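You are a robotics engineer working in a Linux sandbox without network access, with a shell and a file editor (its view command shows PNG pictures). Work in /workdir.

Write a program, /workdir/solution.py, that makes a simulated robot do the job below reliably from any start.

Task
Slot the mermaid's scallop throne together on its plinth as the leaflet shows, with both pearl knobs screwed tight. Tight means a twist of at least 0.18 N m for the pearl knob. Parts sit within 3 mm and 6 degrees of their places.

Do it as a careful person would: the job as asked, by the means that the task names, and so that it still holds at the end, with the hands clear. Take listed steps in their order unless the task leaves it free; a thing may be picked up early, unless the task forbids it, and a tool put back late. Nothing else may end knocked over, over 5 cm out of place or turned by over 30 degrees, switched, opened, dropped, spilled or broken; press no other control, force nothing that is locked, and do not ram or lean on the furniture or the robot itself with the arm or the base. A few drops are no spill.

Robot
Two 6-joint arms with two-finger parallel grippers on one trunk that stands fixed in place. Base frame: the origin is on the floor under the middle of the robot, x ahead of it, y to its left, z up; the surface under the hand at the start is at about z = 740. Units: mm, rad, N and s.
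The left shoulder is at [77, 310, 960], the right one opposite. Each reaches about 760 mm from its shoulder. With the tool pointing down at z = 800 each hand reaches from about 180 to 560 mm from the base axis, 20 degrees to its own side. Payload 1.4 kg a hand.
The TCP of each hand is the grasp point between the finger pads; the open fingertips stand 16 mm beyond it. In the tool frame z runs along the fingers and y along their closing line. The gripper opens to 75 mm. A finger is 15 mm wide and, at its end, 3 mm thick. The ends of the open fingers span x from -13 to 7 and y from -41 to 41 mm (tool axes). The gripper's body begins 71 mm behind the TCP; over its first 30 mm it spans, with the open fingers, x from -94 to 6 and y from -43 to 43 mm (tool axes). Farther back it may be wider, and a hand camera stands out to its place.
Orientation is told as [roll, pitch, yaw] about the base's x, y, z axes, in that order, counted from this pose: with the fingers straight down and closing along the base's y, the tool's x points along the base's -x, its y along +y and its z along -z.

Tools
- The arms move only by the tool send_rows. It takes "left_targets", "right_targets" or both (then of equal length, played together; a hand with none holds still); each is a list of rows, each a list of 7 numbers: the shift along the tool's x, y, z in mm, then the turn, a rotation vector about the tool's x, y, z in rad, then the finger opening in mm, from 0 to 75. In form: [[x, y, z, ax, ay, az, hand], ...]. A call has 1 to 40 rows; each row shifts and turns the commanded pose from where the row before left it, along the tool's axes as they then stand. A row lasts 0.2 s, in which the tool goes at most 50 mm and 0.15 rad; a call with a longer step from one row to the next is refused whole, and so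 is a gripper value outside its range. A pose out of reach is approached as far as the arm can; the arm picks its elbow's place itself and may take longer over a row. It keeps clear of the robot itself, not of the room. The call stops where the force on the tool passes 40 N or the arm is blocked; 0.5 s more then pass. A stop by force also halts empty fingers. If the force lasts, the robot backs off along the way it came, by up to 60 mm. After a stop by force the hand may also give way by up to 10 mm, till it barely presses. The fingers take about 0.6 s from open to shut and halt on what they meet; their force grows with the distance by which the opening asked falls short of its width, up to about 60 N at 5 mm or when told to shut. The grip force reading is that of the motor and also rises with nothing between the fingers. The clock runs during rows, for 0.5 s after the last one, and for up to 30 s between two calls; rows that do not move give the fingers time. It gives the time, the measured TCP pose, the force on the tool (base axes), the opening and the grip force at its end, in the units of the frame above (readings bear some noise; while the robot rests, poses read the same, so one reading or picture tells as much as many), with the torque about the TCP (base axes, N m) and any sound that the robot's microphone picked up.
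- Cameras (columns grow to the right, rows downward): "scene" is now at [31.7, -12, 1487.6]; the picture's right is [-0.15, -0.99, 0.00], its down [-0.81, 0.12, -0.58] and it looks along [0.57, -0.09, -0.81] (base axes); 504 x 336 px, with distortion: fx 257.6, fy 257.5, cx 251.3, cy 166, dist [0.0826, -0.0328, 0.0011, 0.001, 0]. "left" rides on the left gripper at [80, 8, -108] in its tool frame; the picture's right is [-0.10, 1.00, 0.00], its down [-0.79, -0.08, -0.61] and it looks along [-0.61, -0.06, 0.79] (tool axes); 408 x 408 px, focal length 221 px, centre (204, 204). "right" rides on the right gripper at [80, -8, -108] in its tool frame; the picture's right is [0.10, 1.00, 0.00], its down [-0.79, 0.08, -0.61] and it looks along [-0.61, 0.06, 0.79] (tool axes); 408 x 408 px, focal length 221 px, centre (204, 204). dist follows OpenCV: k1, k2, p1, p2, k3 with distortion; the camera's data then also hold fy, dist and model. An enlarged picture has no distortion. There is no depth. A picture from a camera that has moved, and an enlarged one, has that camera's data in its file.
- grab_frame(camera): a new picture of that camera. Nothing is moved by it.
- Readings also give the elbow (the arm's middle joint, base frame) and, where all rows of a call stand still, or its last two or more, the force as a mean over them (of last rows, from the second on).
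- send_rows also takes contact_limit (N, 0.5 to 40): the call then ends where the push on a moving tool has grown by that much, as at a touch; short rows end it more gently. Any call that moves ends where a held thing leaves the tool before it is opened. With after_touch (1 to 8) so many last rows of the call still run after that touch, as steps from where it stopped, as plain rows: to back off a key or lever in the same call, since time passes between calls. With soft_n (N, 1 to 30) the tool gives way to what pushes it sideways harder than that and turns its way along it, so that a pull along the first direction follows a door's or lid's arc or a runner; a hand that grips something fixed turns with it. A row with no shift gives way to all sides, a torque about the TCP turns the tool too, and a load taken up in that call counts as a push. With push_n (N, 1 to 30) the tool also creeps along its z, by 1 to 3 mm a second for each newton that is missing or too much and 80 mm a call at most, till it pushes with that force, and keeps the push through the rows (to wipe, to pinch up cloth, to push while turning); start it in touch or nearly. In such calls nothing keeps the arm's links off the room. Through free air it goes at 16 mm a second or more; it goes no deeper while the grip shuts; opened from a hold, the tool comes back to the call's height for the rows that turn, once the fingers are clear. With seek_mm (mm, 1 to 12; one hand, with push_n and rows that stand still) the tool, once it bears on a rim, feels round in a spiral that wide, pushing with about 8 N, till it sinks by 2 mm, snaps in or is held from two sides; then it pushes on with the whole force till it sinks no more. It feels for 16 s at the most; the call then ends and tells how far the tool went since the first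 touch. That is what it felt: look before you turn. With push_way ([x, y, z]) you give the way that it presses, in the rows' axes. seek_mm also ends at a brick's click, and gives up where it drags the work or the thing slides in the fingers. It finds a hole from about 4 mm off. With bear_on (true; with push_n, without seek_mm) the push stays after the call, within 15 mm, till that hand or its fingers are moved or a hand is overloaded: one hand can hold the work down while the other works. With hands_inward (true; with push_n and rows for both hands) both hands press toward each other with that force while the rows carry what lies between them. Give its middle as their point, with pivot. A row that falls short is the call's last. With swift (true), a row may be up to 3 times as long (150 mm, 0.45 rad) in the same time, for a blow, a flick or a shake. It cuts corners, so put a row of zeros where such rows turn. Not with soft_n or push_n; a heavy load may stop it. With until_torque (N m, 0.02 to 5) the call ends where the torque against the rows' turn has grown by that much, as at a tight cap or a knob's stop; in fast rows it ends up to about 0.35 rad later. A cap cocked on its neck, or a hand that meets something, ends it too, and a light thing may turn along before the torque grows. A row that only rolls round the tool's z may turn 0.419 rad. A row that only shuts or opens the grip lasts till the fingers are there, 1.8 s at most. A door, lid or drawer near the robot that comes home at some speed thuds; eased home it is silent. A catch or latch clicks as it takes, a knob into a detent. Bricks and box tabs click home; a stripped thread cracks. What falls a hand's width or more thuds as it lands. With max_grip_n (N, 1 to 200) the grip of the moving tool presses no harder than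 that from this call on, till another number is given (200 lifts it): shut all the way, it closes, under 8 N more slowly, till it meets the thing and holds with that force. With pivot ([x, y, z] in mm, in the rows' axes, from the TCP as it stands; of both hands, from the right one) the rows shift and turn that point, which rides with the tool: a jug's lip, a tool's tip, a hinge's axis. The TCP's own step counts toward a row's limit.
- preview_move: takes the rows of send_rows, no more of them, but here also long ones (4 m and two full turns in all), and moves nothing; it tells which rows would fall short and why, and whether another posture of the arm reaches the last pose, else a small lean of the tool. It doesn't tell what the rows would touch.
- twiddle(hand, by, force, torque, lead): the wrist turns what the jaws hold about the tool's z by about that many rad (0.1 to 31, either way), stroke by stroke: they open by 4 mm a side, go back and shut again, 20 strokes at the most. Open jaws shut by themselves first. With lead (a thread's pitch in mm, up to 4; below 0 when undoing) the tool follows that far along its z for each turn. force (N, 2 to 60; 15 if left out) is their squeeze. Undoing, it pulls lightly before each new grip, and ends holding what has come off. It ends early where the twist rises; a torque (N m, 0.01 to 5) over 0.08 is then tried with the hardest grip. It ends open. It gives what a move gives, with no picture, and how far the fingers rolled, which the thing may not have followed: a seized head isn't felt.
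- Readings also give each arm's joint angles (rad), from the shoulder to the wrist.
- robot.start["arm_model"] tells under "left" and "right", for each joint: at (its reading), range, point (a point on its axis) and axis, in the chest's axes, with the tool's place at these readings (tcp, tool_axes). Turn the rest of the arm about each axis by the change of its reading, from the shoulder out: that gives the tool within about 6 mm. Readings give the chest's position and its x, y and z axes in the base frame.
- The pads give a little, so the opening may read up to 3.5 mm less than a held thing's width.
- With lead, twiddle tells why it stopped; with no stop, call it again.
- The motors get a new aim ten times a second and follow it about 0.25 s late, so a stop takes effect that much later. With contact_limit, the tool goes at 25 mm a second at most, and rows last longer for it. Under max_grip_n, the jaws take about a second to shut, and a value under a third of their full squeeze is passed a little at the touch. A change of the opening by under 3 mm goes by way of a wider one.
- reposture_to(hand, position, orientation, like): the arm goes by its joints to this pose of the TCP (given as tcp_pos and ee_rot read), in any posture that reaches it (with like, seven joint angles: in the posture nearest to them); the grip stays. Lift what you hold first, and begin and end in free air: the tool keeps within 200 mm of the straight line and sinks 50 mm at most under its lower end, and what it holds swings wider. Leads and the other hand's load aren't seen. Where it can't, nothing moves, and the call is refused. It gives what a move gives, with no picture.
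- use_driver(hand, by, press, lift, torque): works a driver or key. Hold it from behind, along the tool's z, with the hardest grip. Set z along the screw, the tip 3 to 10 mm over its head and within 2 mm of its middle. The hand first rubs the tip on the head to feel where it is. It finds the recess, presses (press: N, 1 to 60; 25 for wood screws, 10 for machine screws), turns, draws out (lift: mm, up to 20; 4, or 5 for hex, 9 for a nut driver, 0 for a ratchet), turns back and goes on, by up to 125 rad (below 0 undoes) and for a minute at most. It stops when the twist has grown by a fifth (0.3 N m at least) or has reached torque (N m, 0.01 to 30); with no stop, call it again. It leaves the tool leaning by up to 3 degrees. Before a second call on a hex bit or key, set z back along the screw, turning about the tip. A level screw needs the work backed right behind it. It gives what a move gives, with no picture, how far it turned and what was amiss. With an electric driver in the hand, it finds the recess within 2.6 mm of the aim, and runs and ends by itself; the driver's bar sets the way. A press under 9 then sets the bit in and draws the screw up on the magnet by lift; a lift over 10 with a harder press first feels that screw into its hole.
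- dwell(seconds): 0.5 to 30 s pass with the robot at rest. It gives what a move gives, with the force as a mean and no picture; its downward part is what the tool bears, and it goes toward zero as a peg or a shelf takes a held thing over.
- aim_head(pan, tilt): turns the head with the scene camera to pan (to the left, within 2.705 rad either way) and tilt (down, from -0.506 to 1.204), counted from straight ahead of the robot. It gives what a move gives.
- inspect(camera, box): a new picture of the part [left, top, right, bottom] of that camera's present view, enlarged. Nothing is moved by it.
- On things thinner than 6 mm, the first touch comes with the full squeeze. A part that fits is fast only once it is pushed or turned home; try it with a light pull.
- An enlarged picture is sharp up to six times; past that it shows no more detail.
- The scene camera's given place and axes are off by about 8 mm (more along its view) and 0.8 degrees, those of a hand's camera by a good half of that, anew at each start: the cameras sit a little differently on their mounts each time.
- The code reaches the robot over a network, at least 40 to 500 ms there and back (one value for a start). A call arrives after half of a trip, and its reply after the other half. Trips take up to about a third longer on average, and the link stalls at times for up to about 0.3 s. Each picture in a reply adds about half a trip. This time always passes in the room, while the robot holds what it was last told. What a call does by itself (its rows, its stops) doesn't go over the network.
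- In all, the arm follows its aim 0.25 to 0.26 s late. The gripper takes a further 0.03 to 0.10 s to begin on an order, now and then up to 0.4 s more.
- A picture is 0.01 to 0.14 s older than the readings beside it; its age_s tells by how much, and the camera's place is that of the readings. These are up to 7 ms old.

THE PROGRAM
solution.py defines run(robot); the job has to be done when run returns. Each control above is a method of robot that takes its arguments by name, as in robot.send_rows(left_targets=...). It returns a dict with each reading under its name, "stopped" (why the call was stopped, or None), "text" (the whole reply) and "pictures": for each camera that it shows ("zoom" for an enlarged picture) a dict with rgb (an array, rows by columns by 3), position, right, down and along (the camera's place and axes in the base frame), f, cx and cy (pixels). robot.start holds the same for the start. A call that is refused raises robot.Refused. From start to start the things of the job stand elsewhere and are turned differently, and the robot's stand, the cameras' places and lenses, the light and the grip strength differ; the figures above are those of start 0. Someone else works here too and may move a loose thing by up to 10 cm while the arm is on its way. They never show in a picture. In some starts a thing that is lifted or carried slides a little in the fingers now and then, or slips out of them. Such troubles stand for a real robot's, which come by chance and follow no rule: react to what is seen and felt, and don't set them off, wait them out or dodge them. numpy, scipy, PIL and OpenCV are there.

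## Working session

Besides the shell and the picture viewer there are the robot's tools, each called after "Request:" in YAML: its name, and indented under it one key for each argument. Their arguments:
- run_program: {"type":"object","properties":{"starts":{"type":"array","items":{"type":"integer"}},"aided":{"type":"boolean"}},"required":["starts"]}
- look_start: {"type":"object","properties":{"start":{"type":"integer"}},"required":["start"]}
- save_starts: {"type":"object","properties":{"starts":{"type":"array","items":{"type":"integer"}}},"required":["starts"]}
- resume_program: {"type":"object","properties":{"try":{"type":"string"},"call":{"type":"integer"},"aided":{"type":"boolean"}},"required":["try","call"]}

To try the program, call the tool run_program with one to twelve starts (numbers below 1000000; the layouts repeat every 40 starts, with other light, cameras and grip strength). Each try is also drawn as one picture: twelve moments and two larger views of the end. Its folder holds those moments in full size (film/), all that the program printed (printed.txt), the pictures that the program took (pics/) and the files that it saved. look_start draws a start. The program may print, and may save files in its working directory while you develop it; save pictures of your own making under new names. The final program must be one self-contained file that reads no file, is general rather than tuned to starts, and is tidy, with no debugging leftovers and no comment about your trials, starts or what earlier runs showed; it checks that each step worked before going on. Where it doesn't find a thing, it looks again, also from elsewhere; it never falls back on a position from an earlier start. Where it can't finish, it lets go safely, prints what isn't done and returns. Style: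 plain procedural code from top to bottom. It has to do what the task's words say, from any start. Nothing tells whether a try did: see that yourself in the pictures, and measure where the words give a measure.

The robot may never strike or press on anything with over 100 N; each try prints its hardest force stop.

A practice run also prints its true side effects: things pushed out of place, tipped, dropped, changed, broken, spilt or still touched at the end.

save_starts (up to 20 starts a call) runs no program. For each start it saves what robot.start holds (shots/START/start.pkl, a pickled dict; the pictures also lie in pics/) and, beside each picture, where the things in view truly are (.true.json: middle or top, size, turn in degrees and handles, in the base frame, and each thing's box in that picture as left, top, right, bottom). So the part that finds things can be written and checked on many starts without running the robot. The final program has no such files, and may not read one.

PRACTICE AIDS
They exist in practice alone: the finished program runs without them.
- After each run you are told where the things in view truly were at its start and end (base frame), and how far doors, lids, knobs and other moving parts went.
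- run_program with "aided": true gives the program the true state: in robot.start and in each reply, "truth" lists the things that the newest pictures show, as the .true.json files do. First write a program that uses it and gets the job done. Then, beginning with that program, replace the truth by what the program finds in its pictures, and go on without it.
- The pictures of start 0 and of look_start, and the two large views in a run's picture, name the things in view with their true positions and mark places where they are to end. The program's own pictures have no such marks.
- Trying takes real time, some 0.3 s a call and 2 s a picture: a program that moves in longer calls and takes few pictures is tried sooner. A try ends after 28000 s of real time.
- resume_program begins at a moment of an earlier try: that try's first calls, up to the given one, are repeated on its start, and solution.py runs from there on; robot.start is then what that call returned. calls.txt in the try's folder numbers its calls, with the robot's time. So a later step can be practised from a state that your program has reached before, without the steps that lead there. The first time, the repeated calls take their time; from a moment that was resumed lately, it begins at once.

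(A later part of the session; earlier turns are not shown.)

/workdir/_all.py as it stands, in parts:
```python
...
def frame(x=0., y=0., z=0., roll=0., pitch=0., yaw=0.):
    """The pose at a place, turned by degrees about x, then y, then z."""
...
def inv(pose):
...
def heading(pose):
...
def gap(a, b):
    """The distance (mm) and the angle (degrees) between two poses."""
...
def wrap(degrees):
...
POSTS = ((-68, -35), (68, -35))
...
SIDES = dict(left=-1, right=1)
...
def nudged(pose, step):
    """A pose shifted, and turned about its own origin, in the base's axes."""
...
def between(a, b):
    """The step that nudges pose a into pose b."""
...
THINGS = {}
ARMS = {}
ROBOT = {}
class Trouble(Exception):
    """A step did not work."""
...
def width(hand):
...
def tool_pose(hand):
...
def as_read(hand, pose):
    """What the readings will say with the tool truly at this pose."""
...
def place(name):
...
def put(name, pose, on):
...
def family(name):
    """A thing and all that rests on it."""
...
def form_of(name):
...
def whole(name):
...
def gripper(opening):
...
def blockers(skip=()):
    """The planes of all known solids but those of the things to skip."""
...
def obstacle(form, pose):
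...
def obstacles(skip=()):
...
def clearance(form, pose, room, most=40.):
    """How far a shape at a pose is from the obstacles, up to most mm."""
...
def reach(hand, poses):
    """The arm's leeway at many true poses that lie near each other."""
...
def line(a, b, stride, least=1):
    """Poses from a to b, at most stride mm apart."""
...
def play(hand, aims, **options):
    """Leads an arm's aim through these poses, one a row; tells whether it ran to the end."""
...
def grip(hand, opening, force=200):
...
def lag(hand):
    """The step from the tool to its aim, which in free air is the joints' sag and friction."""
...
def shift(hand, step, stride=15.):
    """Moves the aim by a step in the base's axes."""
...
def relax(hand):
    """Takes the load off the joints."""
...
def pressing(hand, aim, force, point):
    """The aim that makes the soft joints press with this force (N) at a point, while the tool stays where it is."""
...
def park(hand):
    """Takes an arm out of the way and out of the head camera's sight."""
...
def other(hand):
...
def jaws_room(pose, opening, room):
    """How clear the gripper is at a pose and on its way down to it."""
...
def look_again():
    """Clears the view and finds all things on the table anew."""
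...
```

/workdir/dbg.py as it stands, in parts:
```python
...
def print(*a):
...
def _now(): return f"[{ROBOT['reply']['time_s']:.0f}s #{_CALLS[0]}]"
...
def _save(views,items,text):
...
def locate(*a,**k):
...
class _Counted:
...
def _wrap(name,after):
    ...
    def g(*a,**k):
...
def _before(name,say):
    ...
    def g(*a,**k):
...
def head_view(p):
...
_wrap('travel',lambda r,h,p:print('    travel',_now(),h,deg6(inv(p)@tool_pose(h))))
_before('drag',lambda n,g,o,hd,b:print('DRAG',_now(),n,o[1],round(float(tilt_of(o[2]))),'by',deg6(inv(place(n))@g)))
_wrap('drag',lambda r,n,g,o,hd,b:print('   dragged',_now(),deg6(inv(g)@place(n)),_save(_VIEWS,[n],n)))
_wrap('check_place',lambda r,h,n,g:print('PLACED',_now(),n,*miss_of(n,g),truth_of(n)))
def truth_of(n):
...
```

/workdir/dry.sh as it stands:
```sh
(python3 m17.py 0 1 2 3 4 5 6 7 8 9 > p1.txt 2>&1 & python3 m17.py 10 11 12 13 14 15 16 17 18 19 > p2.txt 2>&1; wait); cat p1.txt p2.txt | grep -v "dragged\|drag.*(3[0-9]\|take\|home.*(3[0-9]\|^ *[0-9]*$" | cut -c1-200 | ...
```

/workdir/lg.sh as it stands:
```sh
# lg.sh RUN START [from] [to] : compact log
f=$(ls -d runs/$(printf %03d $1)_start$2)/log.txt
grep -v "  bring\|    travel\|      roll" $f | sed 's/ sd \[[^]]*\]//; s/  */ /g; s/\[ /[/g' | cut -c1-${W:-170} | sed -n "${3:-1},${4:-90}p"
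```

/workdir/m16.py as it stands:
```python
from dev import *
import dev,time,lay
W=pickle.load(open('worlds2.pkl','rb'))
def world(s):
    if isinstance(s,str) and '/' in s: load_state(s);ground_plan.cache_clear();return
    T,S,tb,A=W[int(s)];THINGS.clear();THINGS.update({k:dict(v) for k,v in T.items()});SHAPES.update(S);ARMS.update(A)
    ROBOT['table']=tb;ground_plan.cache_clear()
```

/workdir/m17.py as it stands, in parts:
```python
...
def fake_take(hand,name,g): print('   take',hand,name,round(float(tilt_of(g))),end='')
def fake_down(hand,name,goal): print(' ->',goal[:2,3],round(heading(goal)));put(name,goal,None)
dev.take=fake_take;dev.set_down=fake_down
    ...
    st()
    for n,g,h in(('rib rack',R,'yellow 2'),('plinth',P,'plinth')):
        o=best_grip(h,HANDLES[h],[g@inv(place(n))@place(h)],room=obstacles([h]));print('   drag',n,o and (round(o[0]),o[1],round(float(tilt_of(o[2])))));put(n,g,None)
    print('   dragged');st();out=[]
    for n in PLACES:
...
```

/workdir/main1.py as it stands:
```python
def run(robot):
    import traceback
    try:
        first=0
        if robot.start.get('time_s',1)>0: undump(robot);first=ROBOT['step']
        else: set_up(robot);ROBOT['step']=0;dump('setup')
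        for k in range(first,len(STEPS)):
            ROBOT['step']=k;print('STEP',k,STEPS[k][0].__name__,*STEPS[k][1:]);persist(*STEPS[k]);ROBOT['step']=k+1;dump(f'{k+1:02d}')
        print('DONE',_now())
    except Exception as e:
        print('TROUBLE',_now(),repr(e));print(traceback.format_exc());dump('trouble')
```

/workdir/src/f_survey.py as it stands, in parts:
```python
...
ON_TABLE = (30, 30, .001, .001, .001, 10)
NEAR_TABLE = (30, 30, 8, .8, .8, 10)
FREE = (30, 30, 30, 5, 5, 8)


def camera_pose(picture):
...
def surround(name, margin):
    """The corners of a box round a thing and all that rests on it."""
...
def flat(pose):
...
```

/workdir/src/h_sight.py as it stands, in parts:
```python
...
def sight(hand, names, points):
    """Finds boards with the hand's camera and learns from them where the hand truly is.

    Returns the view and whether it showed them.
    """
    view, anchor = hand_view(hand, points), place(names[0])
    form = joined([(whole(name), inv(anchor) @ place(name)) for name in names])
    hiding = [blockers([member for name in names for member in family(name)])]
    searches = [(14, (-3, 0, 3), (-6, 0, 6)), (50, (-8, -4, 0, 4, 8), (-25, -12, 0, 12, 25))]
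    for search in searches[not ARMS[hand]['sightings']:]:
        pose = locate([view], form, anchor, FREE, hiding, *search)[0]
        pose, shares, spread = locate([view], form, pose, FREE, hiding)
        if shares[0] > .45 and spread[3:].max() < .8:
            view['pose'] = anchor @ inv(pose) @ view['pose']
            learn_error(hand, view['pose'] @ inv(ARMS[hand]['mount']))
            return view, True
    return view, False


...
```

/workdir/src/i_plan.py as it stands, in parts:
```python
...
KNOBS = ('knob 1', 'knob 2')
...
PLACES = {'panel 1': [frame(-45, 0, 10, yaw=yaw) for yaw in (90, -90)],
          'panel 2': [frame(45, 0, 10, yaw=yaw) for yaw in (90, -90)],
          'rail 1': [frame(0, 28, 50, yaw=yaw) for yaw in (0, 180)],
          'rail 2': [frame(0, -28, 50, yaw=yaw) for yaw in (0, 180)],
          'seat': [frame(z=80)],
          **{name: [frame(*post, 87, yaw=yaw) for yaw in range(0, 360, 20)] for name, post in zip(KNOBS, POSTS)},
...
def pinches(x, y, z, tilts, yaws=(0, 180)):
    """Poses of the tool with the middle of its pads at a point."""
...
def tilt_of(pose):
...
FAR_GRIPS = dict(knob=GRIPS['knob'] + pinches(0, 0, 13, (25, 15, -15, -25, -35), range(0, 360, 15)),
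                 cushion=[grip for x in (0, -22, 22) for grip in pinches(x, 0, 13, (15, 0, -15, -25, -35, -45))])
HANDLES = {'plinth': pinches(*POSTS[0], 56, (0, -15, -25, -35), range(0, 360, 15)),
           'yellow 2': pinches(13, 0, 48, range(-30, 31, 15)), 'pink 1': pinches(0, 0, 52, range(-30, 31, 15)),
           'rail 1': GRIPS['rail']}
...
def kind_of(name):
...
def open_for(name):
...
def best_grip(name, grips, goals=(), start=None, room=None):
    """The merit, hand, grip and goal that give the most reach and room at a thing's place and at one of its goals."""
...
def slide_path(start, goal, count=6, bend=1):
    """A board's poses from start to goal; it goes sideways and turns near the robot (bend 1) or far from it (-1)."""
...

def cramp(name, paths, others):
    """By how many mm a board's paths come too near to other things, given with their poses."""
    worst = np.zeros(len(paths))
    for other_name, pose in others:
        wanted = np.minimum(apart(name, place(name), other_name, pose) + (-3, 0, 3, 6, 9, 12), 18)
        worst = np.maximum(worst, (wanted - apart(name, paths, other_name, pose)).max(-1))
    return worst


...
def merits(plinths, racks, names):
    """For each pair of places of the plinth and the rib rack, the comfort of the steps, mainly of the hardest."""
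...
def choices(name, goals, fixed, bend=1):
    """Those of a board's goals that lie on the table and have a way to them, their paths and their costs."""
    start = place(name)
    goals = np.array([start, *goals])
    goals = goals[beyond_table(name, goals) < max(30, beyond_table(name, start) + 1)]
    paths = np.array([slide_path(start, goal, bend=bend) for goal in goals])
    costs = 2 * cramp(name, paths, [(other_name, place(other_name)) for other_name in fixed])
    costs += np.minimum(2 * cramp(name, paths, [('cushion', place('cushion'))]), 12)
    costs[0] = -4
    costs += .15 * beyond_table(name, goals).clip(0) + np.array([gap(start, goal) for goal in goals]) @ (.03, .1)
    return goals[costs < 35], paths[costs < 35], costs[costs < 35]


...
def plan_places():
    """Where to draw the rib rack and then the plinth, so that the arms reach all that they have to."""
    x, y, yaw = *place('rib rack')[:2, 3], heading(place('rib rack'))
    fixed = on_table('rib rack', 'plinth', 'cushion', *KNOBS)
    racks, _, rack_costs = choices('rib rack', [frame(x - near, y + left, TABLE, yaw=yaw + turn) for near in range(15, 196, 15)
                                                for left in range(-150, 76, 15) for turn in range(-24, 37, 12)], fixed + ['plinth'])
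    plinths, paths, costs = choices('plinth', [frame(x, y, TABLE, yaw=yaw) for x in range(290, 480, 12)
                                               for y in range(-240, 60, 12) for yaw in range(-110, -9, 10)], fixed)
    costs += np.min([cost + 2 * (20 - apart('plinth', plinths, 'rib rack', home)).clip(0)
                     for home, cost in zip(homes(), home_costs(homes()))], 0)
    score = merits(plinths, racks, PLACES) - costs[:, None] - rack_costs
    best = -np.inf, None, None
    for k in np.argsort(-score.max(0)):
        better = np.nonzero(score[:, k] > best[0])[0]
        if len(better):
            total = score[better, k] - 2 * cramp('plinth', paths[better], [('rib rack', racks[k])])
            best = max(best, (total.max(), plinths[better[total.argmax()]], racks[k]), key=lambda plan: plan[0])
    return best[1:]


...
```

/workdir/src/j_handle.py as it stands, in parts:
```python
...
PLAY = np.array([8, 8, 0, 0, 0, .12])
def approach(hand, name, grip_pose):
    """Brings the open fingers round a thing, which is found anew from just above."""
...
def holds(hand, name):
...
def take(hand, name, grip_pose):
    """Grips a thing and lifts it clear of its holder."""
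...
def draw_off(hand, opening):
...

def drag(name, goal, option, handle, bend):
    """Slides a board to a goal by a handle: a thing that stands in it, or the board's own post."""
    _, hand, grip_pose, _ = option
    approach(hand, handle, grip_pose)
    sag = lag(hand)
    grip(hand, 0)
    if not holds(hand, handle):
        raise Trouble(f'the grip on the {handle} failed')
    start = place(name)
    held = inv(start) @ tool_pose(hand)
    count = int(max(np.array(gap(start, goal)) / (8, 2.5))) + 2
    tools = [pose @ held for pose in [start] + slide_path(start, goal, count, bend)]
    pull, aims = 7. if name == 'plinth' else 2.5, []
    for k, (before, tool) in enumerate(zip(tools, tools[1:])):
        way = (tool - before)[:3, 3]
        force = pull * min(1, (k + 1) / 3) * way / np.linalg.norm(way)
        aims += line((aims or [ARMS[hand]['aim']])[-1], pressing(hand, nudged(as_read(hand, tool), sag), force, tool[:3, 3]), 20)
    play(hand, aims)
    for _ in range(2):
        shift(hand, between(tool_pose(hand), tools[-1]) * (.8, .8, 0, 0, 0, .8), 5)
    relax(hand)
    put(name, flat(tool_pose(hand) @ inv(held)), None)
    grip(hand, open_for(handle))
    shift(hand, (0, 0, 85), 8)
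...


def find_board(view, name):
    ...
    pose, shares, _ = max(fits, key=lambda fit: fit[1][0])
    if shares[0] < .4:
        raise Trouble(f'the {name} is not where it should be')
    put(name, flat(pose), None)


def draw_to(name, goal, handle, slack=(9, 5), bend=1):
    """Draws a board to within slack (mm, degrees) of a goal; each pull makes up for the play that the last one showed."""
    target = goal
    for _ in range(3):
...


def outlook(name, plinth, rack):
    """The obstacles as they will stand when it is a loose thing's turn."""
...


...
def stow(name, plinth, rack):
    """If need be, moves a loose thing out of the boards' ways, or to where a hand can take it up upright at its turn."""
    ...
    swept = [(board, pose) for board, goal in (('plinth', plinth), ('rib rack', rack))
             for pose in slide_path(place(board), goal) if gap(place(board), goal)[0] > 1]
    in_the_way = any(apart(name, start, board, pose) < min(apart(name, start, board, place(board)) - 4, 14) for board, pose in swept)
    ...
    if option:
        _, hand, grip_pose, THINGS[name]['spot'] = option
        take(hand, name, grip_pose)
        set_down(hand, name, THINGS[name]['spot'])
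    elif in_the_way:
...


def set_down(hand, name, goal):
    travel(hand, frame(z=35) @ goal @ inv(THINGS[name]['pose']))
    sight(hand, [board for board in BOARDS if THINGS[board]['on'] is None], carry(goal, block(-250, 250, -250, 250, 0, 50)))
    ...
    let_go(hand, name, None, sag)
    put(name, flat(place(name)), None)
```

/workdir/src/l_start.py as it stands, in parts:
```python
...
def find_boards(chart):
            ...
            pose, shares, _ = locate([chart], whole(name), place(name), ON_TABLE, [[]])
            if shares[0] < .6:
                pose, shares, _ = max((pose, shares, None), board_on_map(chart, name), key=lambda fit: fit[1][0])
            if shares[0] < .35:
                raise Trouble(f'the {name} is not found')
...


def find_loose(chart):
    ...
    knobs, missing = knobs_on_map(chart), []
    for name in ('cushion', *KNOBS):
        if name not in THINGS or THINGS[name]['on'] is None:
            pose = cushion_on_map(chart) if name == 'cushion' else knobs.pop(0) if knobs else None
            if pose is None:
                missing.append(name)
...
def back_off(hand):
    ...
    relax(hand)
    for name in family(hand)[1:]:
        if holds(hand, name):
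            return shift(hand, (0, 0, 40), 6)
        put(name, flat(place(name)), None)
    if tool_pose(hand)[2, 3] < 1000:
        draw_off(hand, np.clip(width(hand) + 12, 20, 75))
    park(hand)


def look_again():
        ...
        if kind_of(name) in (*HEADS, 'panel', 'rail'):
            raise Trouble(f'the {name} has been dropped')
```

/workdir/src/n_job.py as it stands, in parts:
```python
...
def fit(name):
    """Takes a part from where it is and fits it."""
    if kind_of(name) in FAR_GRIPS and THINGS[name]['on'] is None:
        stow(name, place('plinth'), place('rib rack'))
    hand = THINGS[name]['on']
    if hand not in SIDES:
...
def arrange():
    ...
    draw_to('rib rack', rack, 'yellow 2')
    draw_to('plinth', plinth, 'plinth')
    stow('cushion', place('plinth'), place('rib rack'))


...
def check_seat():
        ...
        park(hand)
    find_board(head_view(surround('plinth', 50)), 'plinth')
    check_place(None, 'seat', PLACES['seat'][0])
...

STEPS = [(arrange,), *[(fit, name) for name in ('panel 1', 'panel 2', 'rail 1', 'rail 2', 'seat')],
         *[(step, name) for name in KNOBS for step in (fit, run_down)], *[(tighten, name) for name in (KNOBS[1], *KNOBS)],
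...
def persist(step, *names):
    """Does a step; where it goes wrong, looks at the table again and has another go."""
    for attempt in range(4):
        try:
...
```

```bash
cd /workdir; python3 - <<'E'
p='src/i_plan.py';s=open(p).read()
s=s.replace("def cramp(",'''def tow_path(start, goal, post, count):
    """The plinth's poses while one post is led to its place.

    The plinth trails behind the post, and the pads' friction can turn it only a little more or less than that.
    """
    pin, poses = frame(*post), [start]
    for wanted in slide_path(start @ pin, goal @ pin, count):
        now = poses[-1] @ pin
        x, y = (inv(now) @ wanted)[:2, 3]
        trail, hold = np.degrees((post[0] * y - post[1] * x, 28 * np.hypot(x, y))) / 20000
        turn = np.clip(wrap(heading(goal) - heading(now)), trail - hold, trail + hold)
        poses.append(frame(*wanted[:3, 3], yaw=heading(now) + turn) @ inv(pin))
    return poses[1:]


def path_of(name, goal, bend=1):
    """A board's poses on its way to a goal; the plinth is towed by one post and then by the other."""
    if name != 'plinth':
        return slide_path(place(name), goal, bend=bend)
    first = tow_path(place(name), goal, POSTS[0], 4)
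    return first + tow_path(first[-1], goal, POSTS[1], 2)


def cramp(''',1)
s=s.replace('''    paths = np.array([slide_path(start, goal, bend=bend) for goal in goals])
    costs = 2''','''    paths = np.array([path_of(name, goal, bend) for goal in goals])
    costs = 2''')
s=s.replace("@ (.03, .1)\n    return goals[costs < 35], paths[costs < 35], costs[costs < 35]","@ (.03, .16)\n    return goals[costs < 40], paths[costs < 40], costs[costs < 40]")
s=s.replace("""HANDLES = {'plinth': pinches(*POSTS[0], 56, (0, -15, -25, -35), range(0, 360, 15)),
           'yellow 2'""","""HANDLES = {'yellow 2'""")
s=s.replace("""    score = merits(plinths, racks, PLACES) - costs[:, None] - rack_costs""","""    score = merits(paths[:, -1], racks, PLACES) - costs[:, None] - rack_costs""")
open(p,'w').write(s)

p='src/j_handle.py';s=open(p).read()
old=s[s.index('def drag('):s.index('def outlook(')]
s=s.replace(old,'''def drag(name, path_to, handle, grips):
    """Slides a board by a handle, a thing that stands in it or the board's own post; path_to gives so many poses of its way."""
    end = path_to(6)[-1]
    option = best_grip(handle, grips, [end @ inv(place(name)) @ place(handle)], room=obstacles([handle]))
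    if not option:
        raise Trouble(f'no hand can draw the {name}')
    _, hand, grip_pose, _ = option
    approach(hand, handle, grip_pose)
    sag = lag(hand)
    grip(hand, 0)
    if not holds(hand, handle):
        raise Trouble(f'the grip on the {handle} failed')
    held = inv(place(name)) @ tool_pose(hand)
    tools = [pose @ held for pose in [place(name)] + path_to(int(max(np.array(gap(place(name), end)) / (8, 2.5))) + 2)]
    pull, aims = 7. if name == 'plinth' else 2.5, []
    for k, (before, tool) in enumerate(zip(tools, tools[1:])):
        way = (tool - before)[:3, 3]
        force = pull * min(1, (k + 1) / 3) * way / np.linalg.norm(way)
        aims += line((aims or [ARMS[hand]['aim']])[-1], pressing(hand, nudged(as_read(hand, tool), sag), force, tool[:3, 3]), 20)
    play(hand, aims)
    for _ in range(2):
        shift(hand, between(tool_pose(hand), tools[-1]) * (.8, .8, 0, 0, 0, .8), 5)
    relax(hand)
    put(name, flat(tool_pose(hand) @ inv(held)), None)
    grip(hand, open_for(handle))
    shift(hand, (0, 0, 85), 8)
    park(hand)
    find_board(name)


def find_board(name):
    """Finds a board in full view that may have shifted and turned a good deal."""
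    view, hiding, start = head_view(surround(name, 50)), [blockers(family(name))], place(name)
    fits = [locate([view], whole(name), start @ frame(yaw=turn), ON_TABLE, hiding, 45, (-3, 0, 3)) for turn in range(-27, 28, 9)]
    pose, shares, _ = max(fits, key=lambda fit: fit[1][0])
    if shares[0] < SURE:
        raise Trouble(f'the {name} is not where it should be')
    put(name, flat(pose), None)


def draw_rack(name, goal, handle, slack=(10, 6), bend=1):
    """Draws a rack to within slack (mm, degrees) of a goal; each pull goes on by the handle's play."""
    play_left = between(place(name), goal).clip(-PLAY, PLAY) * .7
    for _ in range(3):
        if (np.array(gap(place(name), goal)) < slack).all():
            return
        target = nudged(goal, play_left)
        drag(name, lambda count: slide_path(place(name), target, count, bend), handle, HANDLES[handle])
        play_left = between(place(name), target).clip(-PLAY, PLAY)
    if (np.array(gap(place(name), goal)) > 2 * np.array(slack)).any():
        raise Trouble(f'the {name} does not follow')


def draw_plinth(goal):
    """Tows the plinth to a goal, by its posts in turn; the fingers twist on the post the way that it has to turn."""
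    for post in POSTS * 2:
        pin = frame(*post)
        if gap(place('plinth') @ pin, goal @ pin)[0] > 18:
            twist = np.clip(wrap(heading(goal) - heading(tow_path(place('plinth'), goal, post, 6)[-1])), -12, 12)
            drag('plinth', lambda count: [pose @ pin @ frame(yaw=twist * (k + 1) / count) @ inv(pin)
                                          for k, pose in enumerate(tow_path(place('plinth'), goal, post, count))],
                 'plinth', pinches(*post, 56, (0, -15, -25, -35), range(0, 360, 15)))


''')
s=s.replace("for pose in slide_path(place(board), goal) if gap","for pose in path_of(board, goal) if gap")
open(p,'w').write(s)

p='src/n_job.py';s=open(p).read()
s=s.replace("draw_to('plinth', plinth, 'plinth')\n    stow('cushion', place('plinth'), place('rib rack'))\n","draw_plinth(plinth)\n\n\ndef lay_ready(name):\n    stow(name, place('plinth'), place('rib rack'))\n").replace("draw_to(","draw_rack(")
s=s.replace("""    for name in ('cushion', *KNOBS):
        if THINGS[name]['on'] in SIDES:
            set_down(THINGS[name]['on'], name, THINGS[name]['spot'])
""","")
s=s.replace("""    if kind_of(name) in FAR_GRIPS and THINGS[name]['on'] is None:
        stow(name, place('plinth'), place('rib rack'))
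""","""    if kind_of(name) in FAR_GRIPS and THINGS[name]['on'] is None:
        lay_ready(name)
""")
s=s.replace("find_board(head_view(surround('plinth', 50)), 'plinth')","find_board('plinth')")
s=s.replace("STEPS = [(arrange,), *[","STEPS = [(arrange,), (lay_ready, 'cushion'), *[")
s=s.replace("for attempt in range(4):","for attempt in range(5):")
open(p,'w').write(s)

p='src/j_handle.py';s=open(p).read()
s=s.replace("""        _, hand, grip_pose, THINGS[name]['spot'] = option
        take(hand, name, grip_pose)
        set_down(hand, name, THINGS[name]['spot'])""","""        _, hand, grip_pose, THINGS[name]['spot'] = option
        take(hand, name, grip_pose)
        set_down(hand, name)""")
s=s.replace("def set_down(hand, name, goal):\n","def set_down(hand, name):\n    goal = THINGS[name]['spot']\n")
s=s.replace("    put(name, flat(place(name)), None)\n","    put(name, flat(place(name)), None)\n    THINGS[name]['spot'] = None\n")
open(p,'w').write(s)

p='src/l_start.py';s=open(p).read()
s=s.replace("""    for name in family(hand)[1:]:
        if holds(hand, name):
            return shift(hand, (0, 0, 40), 6)
        put(name, flat(place(name)), None)
    if tool_pose(hand)[2, 3] < 1000:
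        draw_off(hand, np.clip(width(hand) + 12, 20, 75))
    park(hand)
""","""    for name in family(hand)[1:]:
        if not holds(hand, name):
            put(name, flat(place(name)), None)
    if tool_pose(hand)[2, 3] < 1000:
        draw_off(hand, 0 if family(hand)[1:] else np.clip(width(hand) + 12, 20, 75))
    park(hand)
""")
s=s.replace("""            raise Trouble(f'the {name} has been dropped')
""","""            raise Trouble(f'the {name} has been dropped')
    for hand in SIDES:
        for name in family(hand)[1:]:
            if THINGS[name].get('spot') is not None:
                set_down(hand, name)
""")
s=s.replace("if shares[0] < .6:","if shares[0] < SURE + .1:").replace("if shares[0] < .35:","if shares[0] < SURE - .15:")
open(p,'w').write(s)

p='src/h_sight.py';s=open(p).read()
s=s.replace("if shares[0] < .4:\n            raise Trouble(f'the {name} is not where it was')","if shares[0] < SURE:\n            raise Trouble(f'the {name} is not where it was')").replace("if shares[0] > .45 and spread","if shares[0] > .5 and spread")
open(p,'w').write(s)
p='src/f_survey.py';s=open(p).read()
s=s.replace("FREE = (30, 30, 30, 5, 5, 8)\n","FREE = (30, 30, 30, 5, 5, 8)\nSURE = .6  # the share of a board's edges that a picture must bear out\n")
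open(p,'w').write(s)
s=open('dbg.py').read()
a=s.index("_before('drag'");b=s.index("_wrap('check_place'")
s=s[:a]+'''_END=[None]
def _drag(n,p,hd,g):
    _END[0]=p(6)[-1];print('DRAG',_now(),n,'from',place(n)[:2,3],round(heading(place(n))),'to',_END[0][:2,3],round(heading(_END[0])))
_before('drag',_drag)
_wrap('drag',lambda r,n,p,hd,g:print('   dragged',_now(),place(n)[:2,3],round(heading(place(n))),_save(_VIEWS,[n],n)))
_wrap('find_board',lambda r,n:None)
'''+s[b:]
open('dbg.py','w').write(s)
s=open('m17.py').read()
s=s.replace("def fake_down(hand,name,goal): print","def fake_down(hand,name): goal=THINGS[name]['spot'];print")
a=s.index("    for n,g,h in(('rib rack'");b=s.index("    print('   dragged')")
s=s[:a]+'''    def fake_drag(n,p,h,g):
        e=p(6)[-1];o=best_grip(h,g,[e@inv(place(n))@place(h)],room=obstacles([h]));print('   drag',n,o and (round(o[0]),o[1],round(float(tilt_of(o[2])))),end='')
        if n=='plinth': e=tow_path(place(n),P,POSTS[int(g[0][0,3]>0)],6)[-1]
        else: e=R
        print(e[:2,3],round(heading(e)));put(n,e,None)
    dev.drag=fake_drag
    draw_rack('rib rack',R,'yellow 2');draw_plinth(P);P=place('plinth');R=place('rib rack')
'''+s[b:]
open('m17.py','w').write(s)
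E
sed -i 's/drag.\*(3\[0-9\]/drag rib.*(3[0-9]/' dry.sh; sh dry.sh
```

```text
0 [398.  12.] -80 [-75.  45.] 0
   drag plinth (36, 'right', 0)[398.  12.] -80
   home [34. 16.] -1 (np.float64(28.12670085248268), 'left')
   seat,12,r,20 purple 1,12,l,30 orange 1,12,l,30 cushion,14,r,0 17
1 [362. -24.] -30 [-75.   0.] 0
   drag plinth (36, 'right', 0)[349.34 -62.59] -61
   drag plinth (36, 'right', 0)[376.67 -16.65] -42
   drag plinth (37, 'right', 0)[361.56 -29.29] -34
   cushion,11,r,15 19
2 [ 434. -168.] -100 [-150.  -60.] 0
   drag rib rack (28, 'left', 30)[438.29  68.32] -99
   drag plinth (36, 'right', 0)[ 448.79 -161.64] -88
   drag plinth (37, 'right', 0)[ 429.56 -164.87] -96
   home [17. 24.] 1 (np.float64(25.616100384687975), 'left')
   purple 2,NONE orange 1,NONE orange 2,NONE yellow 1,NONE yellow 2,11,r,5 pink 1,NONE cushion,NONE 22
3 [290. -24.] -60 [0. 0.] 0
   drag plinth (36, 'right', 0)[285.87 -29.81] -65
   knob 2,NONE cushion,14,l,0 343
4 [362. -24.] -10 [-75.  15.] 0
   drag plinth (36, 'right', 0)[359.14 -77.05] -51
   drag plinth (36, 'right', 0)[378.59  -7.93] -27
   drag plinth (37, 'right', 0)[363.88 -31.32] -16
5 [374. -24.] -10 [-105.   30.] 0
   drag plinth (35, 'right', 0)[366.31 -86.38] -59
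   drag plinth (36, 'right', 0)[395.66  -4.63] -32
   drag plinth (36, 'right', 0)[376.23 -33.13] -17
6 [ 314. -132.] -90 [-105.  -15.] -24
   drag plinth (36, 'right', 0)[ 321.05 -127.88] -84
   yellow 1,16,l,40 25
7 [362. -12.] -70 [-60.   0.] 0
   drag plinth (36, 'right', 0)[356.58 -17.31] -76
8 [ 350. -168.] -90 [-75.  15.] -24
   drag plinth (37, 'right', 0)[ 354.93 -165.23] -86
   home [27. 16.] 1 (np.float64(20.38142497573746), 'left')
   orange 1,15,r,25 pink 1,1,l,40 cushion,14,r,15 20
   plate rack [-24. -12.] (np.float64(26.832815729997492), np.float64(0.0))
9 [362. -36.] -60 [-60.  45.] 12
   drag plinth (36, 'right', 0)[362. -36.] -60
10 [314. -24.] -70 [0. 0.] 0
   drag plinth (37, 'right', 0)[313.75 -24.27] -70
11 [350. -12.] -70 [-75.   0.] 0
   drag plinth (36, 'right', 0)[350. -12.] -70
12 [362.  12.] -70 [-45.  15.] 0
   drag plinth (36, 'right', 0)[360.68  10.61] -71
   cushion,14,r,15 20
   plate rack [-24.   0.] (np.float64(23.99999999999999), np.float64(0.0))
13 [374.  12.] -70 [-60.  15.] 0
   drag plinth (36, 'right', 0)[372.93  10.87] -71
14 [386. -36.] -80 [-90.  30.] 0
   drag plinth (36, 'right', 0)[386. -36.] -80
   purple 1,17,l,35 orange 1,18,l,35 22
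15 [398. -24.] -70 [-90.  45.] 12
   drag plinth (36, 'right', 0)[390.24 -31.3 ] -78
   drag plinth (36, 'right', 0)[401.74 -24.57] -73
   home [34.  8.] -1 (np.float64(28.009623504894062), 'left')
   purple 1,14,l,35 orange 1,15,l,35 17
16 [326. -12.] -60 [0. 0.] 0
   drag plinth (36, 'right', 0)[312.81 -27.5 ] -75
   drag plinth (37, 'right', 0)[333.47 -12.  ] -66
17 [290.  24.] -40 [0. 0.] 0
   drag plinth (36, 'left', 0)[273.88  -8.4 ] -67
   drag plinth (37, 'right', 0)[303.62  28.27] -51
   drag plinth (37, 'left', 0)[288.84  19.52] -43
18 [ 326. -144.] -80 [-45.   0.] -24
   drag plinth (37, 'right', 0)[ 327.06 -143.18] -79
19 [398. -12.] -80 [-90.  45.] 0
   drag plinth (34, 'right', 15)[396.99 -12.75] -81
   seat,12,r,10 purple 1,11,l,35 orange 1,16,l,35 pink 1,17,l,25 13
```

```bash
cd /workdir
sed -n '/^3 /,/^4 /p' p1.txt | head -20; cat > m26.py <<'E'
from m16 import *
def why(form,pose,skip):
    r=[(round(clearance(form,pose,[obstacle(form_of(n),place(n))],30)),n) for n in THINGS if n not in skip]
    return [x for x in sorted(r)[:2] if x[0]<7]
world(3)
for n in KNOBS: print(n,place(n)[:2,3])
n=max(KNOBS,key=lambda n:place(n)[0,3]);room=obstacles([n])
for g in FAR_GRIPS['knob']:
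    r=[reach(h,[frame(z=20)@place(n)@g])[0] for h in SIDES]
    j=jaws_room(place(n)@g,48,room)
    if max(r)>0 and j>-8: print(round(float(tilt_of(g))),round(heading(g)),np.round(r),round(j,1),why(gripper(48),place(n)@g,[n]))
E
python3 m26.py | head -40
```

```text
3 [290. -24.] -60 [0. 0.] 0
   drag plinth (36, 'right', 0)[285.87 -29.81] -65
   dragged
   take left knob 1 35 -> [ 460. -140.] -90
   take left cushion 15 -> [440.  20.] -7
   home [0. 0.] 1 (np.float64(36.043258884496666), 'left')
   knob 2,NONE cushion,14,l,0 343
4 [362. -24.] -10 [-75.  15.] 0
knob 1 [579.58 109.96]
knob 2 [ 224.01 -138.47]
25 -90 [  15. -225.] 3.7 [(4, 'orange 1'), (6, 'leaflet 3')]
25 45 [  27. -109.] 3.3 [(3, 'leaflet 4'), (5, 'rib rack')]
15 -90 [   9. -198.] 6.4 [(6, 'orange 1')]
15 -75 [   0. -176.] -3.4 [(-3, 'orange 1'), (6, 'yellow 1')]
15 45 [  17. -109.] 3.8 [(4, 'leaflet 4')]
15 150 [   0. -121.] -6.5 [(-6, 'yellow 1'), (-2, 'leaflet 3')]
25 180 [ 41. -78.] -0.6 [(-1, 'yellow 1'), (0, 'leaflet 4')]
25 -165 [ 32. -69.] 4.6 [(5, 'leaflet 4')]
25 -150 [ 20. -64.] 5.8 []
25 -135 [  5. -64.] 5.4 [(5, 'leaflet 4')]
25 105 [  16. -157.] -6.2 [(-6, 'orange 1'), (4, 'leaflet 4')]
25 135 [  38. -123.] 2.9 [(3, 'orange 1'), (4, 'yellow 1')]
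35 180 [ 81. -44.] -1.0 [(-1, 'yellow 1'), (0, 'purple 2')]
35 -165 [ 67. -30.] 0.9 [(1, 'yellow 1')]
35 -150 [ 46. -22.] 5.4 []
35 -135 [ 20. -22.] 4.6 [(5, 'leaflet 4')]
35 90 [  11. -200.] 5.4 []
35 135 [  77. -122.] 1.0 [(1, 'yellow 1'), (4, 'orange 1')]
```

```bash
cd /workdir; wc -l src/*.py; cat build.py; cat main1.py; cat dbg.py
```

```text
   58 src/a_geometry.py
  140 src/b_shapes.py
  169 src/c_vision.py
   72 src/d_arm.py
  173 src/e_world.py
  188 src/f_survey.py
  151 src/g_motion.py
   93 src/h_sight.py
  264 src/i_plan.py
  189 src/j_handle.py
  152 src/k_fit.py
   87 src/l_start.py
  118 src/m_knob.py
   89 src/n_job.py
 1943 total
"""build.py main.py : src/[a-y]*.py + main -> solution.py"""
import glob,sys
src=''.join(open(f).read() for f in sorted(glob.glob('/workdir/src/[a-y]_*.py')))
for f in sys.argv[1:]: src+='\n\n'+open(f).read()
open('/workdir/solution.py','w').write(src)
def run(robot):
    import traceback
    try:
        first=0
        if robot.start.get('time_s',1)>0: undump(robot);first=ROBOT['step']
        else: set_up(robot);ROBOT['step']=0;dump('setup')
        for k in range(first,len(STEPS)):
            ROBOT['step']=k;print('STEP',k,STEPS[k][0].__name__,*STEPS[k][1:]);persist(*STEPS[k]);ROBOT['step']=k+1;dump(f'{k+1:02d}')
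        print('DONE',_now())
    except Exception as e:
        print('TROUBLE',_now(),repr(e));print(traceback.format_exc());dump('trouble')
# ---- development only
import pickle as _pk, time as _tm, functools as _ft
from PIL import Image as _Im
np.set_printoptions(precision=1,suppress=True,linewidth=200)
import builtins as _bi, glob as _gl
_LOG=open('log.txt','w',buffering=1)
def print(*a):
    _bi.print(*a,file=_LOG)
    if str(a[0]).startswith(('TROUBLE','== resumed','DONE','Trouble')): _bi.print(*a)
_N=[0];_T0=_tm.time();_VIEWS=[];_CALLS=[0];_TRUTH={}
def deg6(M):
    s=to_step(M);s[3:]=np.degrees(s[3:]);return s
def _now(): return f"[{ROBOT['reply']['time_s']:.0f}s #{_CALLS[0]}]"
def _draw(view,items,text):
    k=816/view['image'].shape[1] if view['image'].shape[1]<816 else 1
    im=cv2.resize((view['image']*1.3).clip(0,255).astype(np.uint8),None,fx=k,fy=k,interpolation=cv2.INTER_CUBIC)
    for j,name in enumerate(items):
        edges=seen_edges(view,whole(name) if j or name in BOARDS else form_of(name),place(name),blockers(family(name)))
        if len(edges):
            u,_,_,ok=edge_pixels(view,edges,place(name))
            for x,y in ((u[ok]+.5)*k).astype(int): im[y,x]=im[y,x-1]=im[y-1,x]=((255,0,0),(0,255,0))[j%2]
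    cv2.putText(im,text,(3,18),0,.6,(255,255,0),2)
    return im
def _save(views,items,text):
    _N[0]+=1
    for i,v in enumerate(views): _Im.fromarray(_draw(v,items,f'{_N[0]} {text}')).save(f'o{_N[0]:03d}_{i}.jpg',quality=85)
    return f'o{_N[0]}'
_LAST=[None]
_locate=locate
def locate(*a,**k):
    _LAST[0]=r=_locate(*a,**k);return r
def _fit(): return f'share {np.round(_LAST[0][1]*100).astype(int)} sd {_LAST[0][2]}' if _LAST[0] else '-'
class _Counted:
    def __init__(s,r): s.r=r;s.start=r.start;s.Refused=r.Refused
    def __getattr__(s,n):
        def f(**k):
            r=getattr(s.r,n)(**k);_CALLS[0]+=1
            for t in r.get('truth',[]) if k.get('camera')=='scene' else []: _TRUTH.setdefault('new',[]).append(t)
            e=[l for l in r['text'].split('\n') if not l.startswith(('left_','right_','chest','head','time_s')) and 'joints allow' not in l] if n not in('inspect','grab_frame') else []
            if e or r.get('stopped'): print('   >>',_CALLS[0],n,r.get('stopped'),str(e)[:500])
            return r
        return f
_set_up=set_up
def set_up(robot): _set_up(_Counted(robot))
def _wrap(name,after):
    f=globals()[name]
    def g(*a,**k):
        _LAST[0]=None
        try: r=f(*a,**k)
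        except Trouble as e:
            print('  FAIL',name,e,_fit());raise
        after(r,*a,**k);return r
    globals()[name]=g
def _before(name,say):
    f=globals()[name]
    def g(*a,**k):
        say(*a,**k);return f(*a,**k)
    globals()[name]=g
_head_view=head_view
def head_view(p):
    _TRUTH['new']=[];_VIEWS[:]=[_head_view(p)];return _VIEWS[0]
_wrap('spot',lambda r,n,p:print('    spot',n,_fit()[:11],place(n)[:2,3],round(heading(place(n)),1)))
def _sight(r,h,names,p):
    e=arm_error(h,read_pose(h));print('    sight',h,r[1],_fit(),'err',e[:3],np.degrees(e[3:]),'' if r[1] else _save([r[0]],names[:1],'sight'))
_wrap('sight',_sight)
_rem=remeasure
def remeasure(n,views,*a,**k):
    old=place(n);r=_rem(n,views,*a,**k);print('    remeasure',n,r,_fit()[:14],deg6(inv(old)@place(n)),_save(views,[n]+[THINGS[n]['on']]*bool(THINGS[n]['on']),n));return r
_ih=in_hand
def in_hand(h,n,views):
    old=THINGS[n]['pose'];r=_ih(h,n,views);print('    in_hand',n,np.round(r*100),deg6(THINGS[n]['pose']@inv(old)),_save(views,[n,'plinth'],n));return r
_GOAL=[None]
_before('gauge',lambda h,n,g:_GOAL.__setitem__(0,g))
_wrap('gauge',lambda r,h,n,g:print('   gauged',_now(),*miss_of(n,g)))
def _bring(r,h,n,pose,stride=6,force=(0,0,0),point=(0,0,0),sag=None):
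    home=place('plinth')@_GOAL[0] if _GOAL[0] is not None else pose
    d=deg6(inv(home)@place(n));want=carry(inv(home)@pose,point);got=carry(inv(home)@place(n),point)
    print('     bring',_CALLS[0],'F',np.array(force)@home[:3,:3],'want',want,'miss',got-want,'ang',d[3:],'lag',lag(h)[:3])
_wrap('bring',_bring)
_wrap('wiggle',lambda r,h,n,*a:print('     wiggled',*miss_of(n,_GOAL[0])))
_wrap('approach',lambda r,h,n,g:print('   at grip',_now(),deg6(inv(place(n)@g)@tool_pose(h))))
def _take(h,n,g):
    _GOAL[0]=None;print('TAKE',_now(),n,h,'tilt',round(float(tilt_of(g))),'reach',reach(h,[place(n)@g]))
_before('take',_take)
_wrap('take',lambda r,h,n,g:print('   taken',_now(),'width',width(h)))
_wrap('travel',lambda r,h,p:print('    travel',_now(),h,deg6(inv(p)@tool_pose(h))))
_END=[None]
def _drag(n,p,hd,g):
    _END[0]=p(6)[-1];print('DRAG',_now(),n,'from',place(n)[:2,3],round(heading(place(n))),'to',_END[0][:2,3],round(heading(_END[0])))
_before('drag',_drag)
_wrap('drag',lambda r,n,p,hd,g:print('   dragged',_now(),place(n)[:2,3],round(heading(place(n))),_save(_VIEWS,[n],n)))
_wrap('find_board',lambda r,n:None)
_wrap('check_place',lambda r,h,n,g:print('PLACED',_now(),n,*miss_of(n,g),truth_of(n)))
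def truth_of(n):
    T=_TRUTH.get('new',[]);P=[t for t in T if 'plinth' in t['name']];key=n.split()[0]
    if not P: return ''
    P=frame(*P[0]['centre'][:2],740,yaw=P[0]['yaw'])
    return [(carry(inv(P),t['centre']),round(wrap(t['yaw']-heading(P))),t['tilt']) for t in T if key in t['name'] and abs(carry(inv(P),t['centre'])[:2]).max()<110]
def dump(tag):
    ROBOT['_time']=ROBOT['reply']['time_s']
    _pk.dump((THINGS,ARMS,{k:v for k,v in ROBOT.items() if k not in('controls','reply')},{k:v for k,v in SHAPES.items() if k.startswith(('clutter','wall','leaflet'))},_CALLS[0]),open(f'state_{tag}.pkl','wb'))
    print('== state',tag,_now(),'real',round(_tm.time()-_T0))
def undump(robot):
    """finds the saved state that belongs to this moment"""
    ROBOT.update(controls=_Counted(robot),reply=robot.start)
    if 'left_tcp_pos' not in robot.start: act('dwell',seconds=.5)
    t=ROBOT['reply']['time_s'];best=None
    for f in sorted(_gl.glob('/workdir/runs/*/state_*.pkl')):
        try:
            st=_pk.load(open(f,'rb'));ts=st[2].get('_time') or [float(l.split()[1]) for l in open(f.rsplit('/',1)[0]+'/calls.txt') if l[0].isdigit() and int(l.split()[0])<=st[4]][-1]
        except Exception: continue
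        d=abs(t-ts)+sum(gap(st[1][h]['aim'],read_pose(h))[0] for h in SIDES)/10
        if not best or d<best[0]: best=d,f,st
    a,b,c,d,n=best[2];_CALLS[0]+=n;THINGS.update(a);ARMS.update(b);ROBOT.update(c);SHAPES.update(d)
    print('== resumed',best[1][14:],round(best[0],1))

_before('look_again',lambda:(print('LOOK',_now()),dump(f'trouble{_CALLS[0]}')))
_tmap=table_map
def table_map(*a):
    c=_tmap(*a);_pk.dump({k:v for k,v in c.items() if isinstance(k,str)},open(f'chart{_CALLS[0]}.pkl','wb'));_Im.fromarray((c['image']*1.2).clip(0,255).astype(np.uint8)).save(f'chart{_CALLS[0]}.jpg');return c
_wrap('plan_places',lambda r:print('PLAN',r[0][:2,3],heading(r[0]),(r[1]-place('rib rack'))[:2,3],heading(r[1])))
_wrap('roll',lambda r,h,t,a,b,s,st,*x,**k:print('      roll',_CALLS[0],round(a,1),round(b,1),'wound',round(-np.degrees(lag(h)[5]),1),'at',deg6(inv(t)@tool_pose(h))[:3],width(h)))
```

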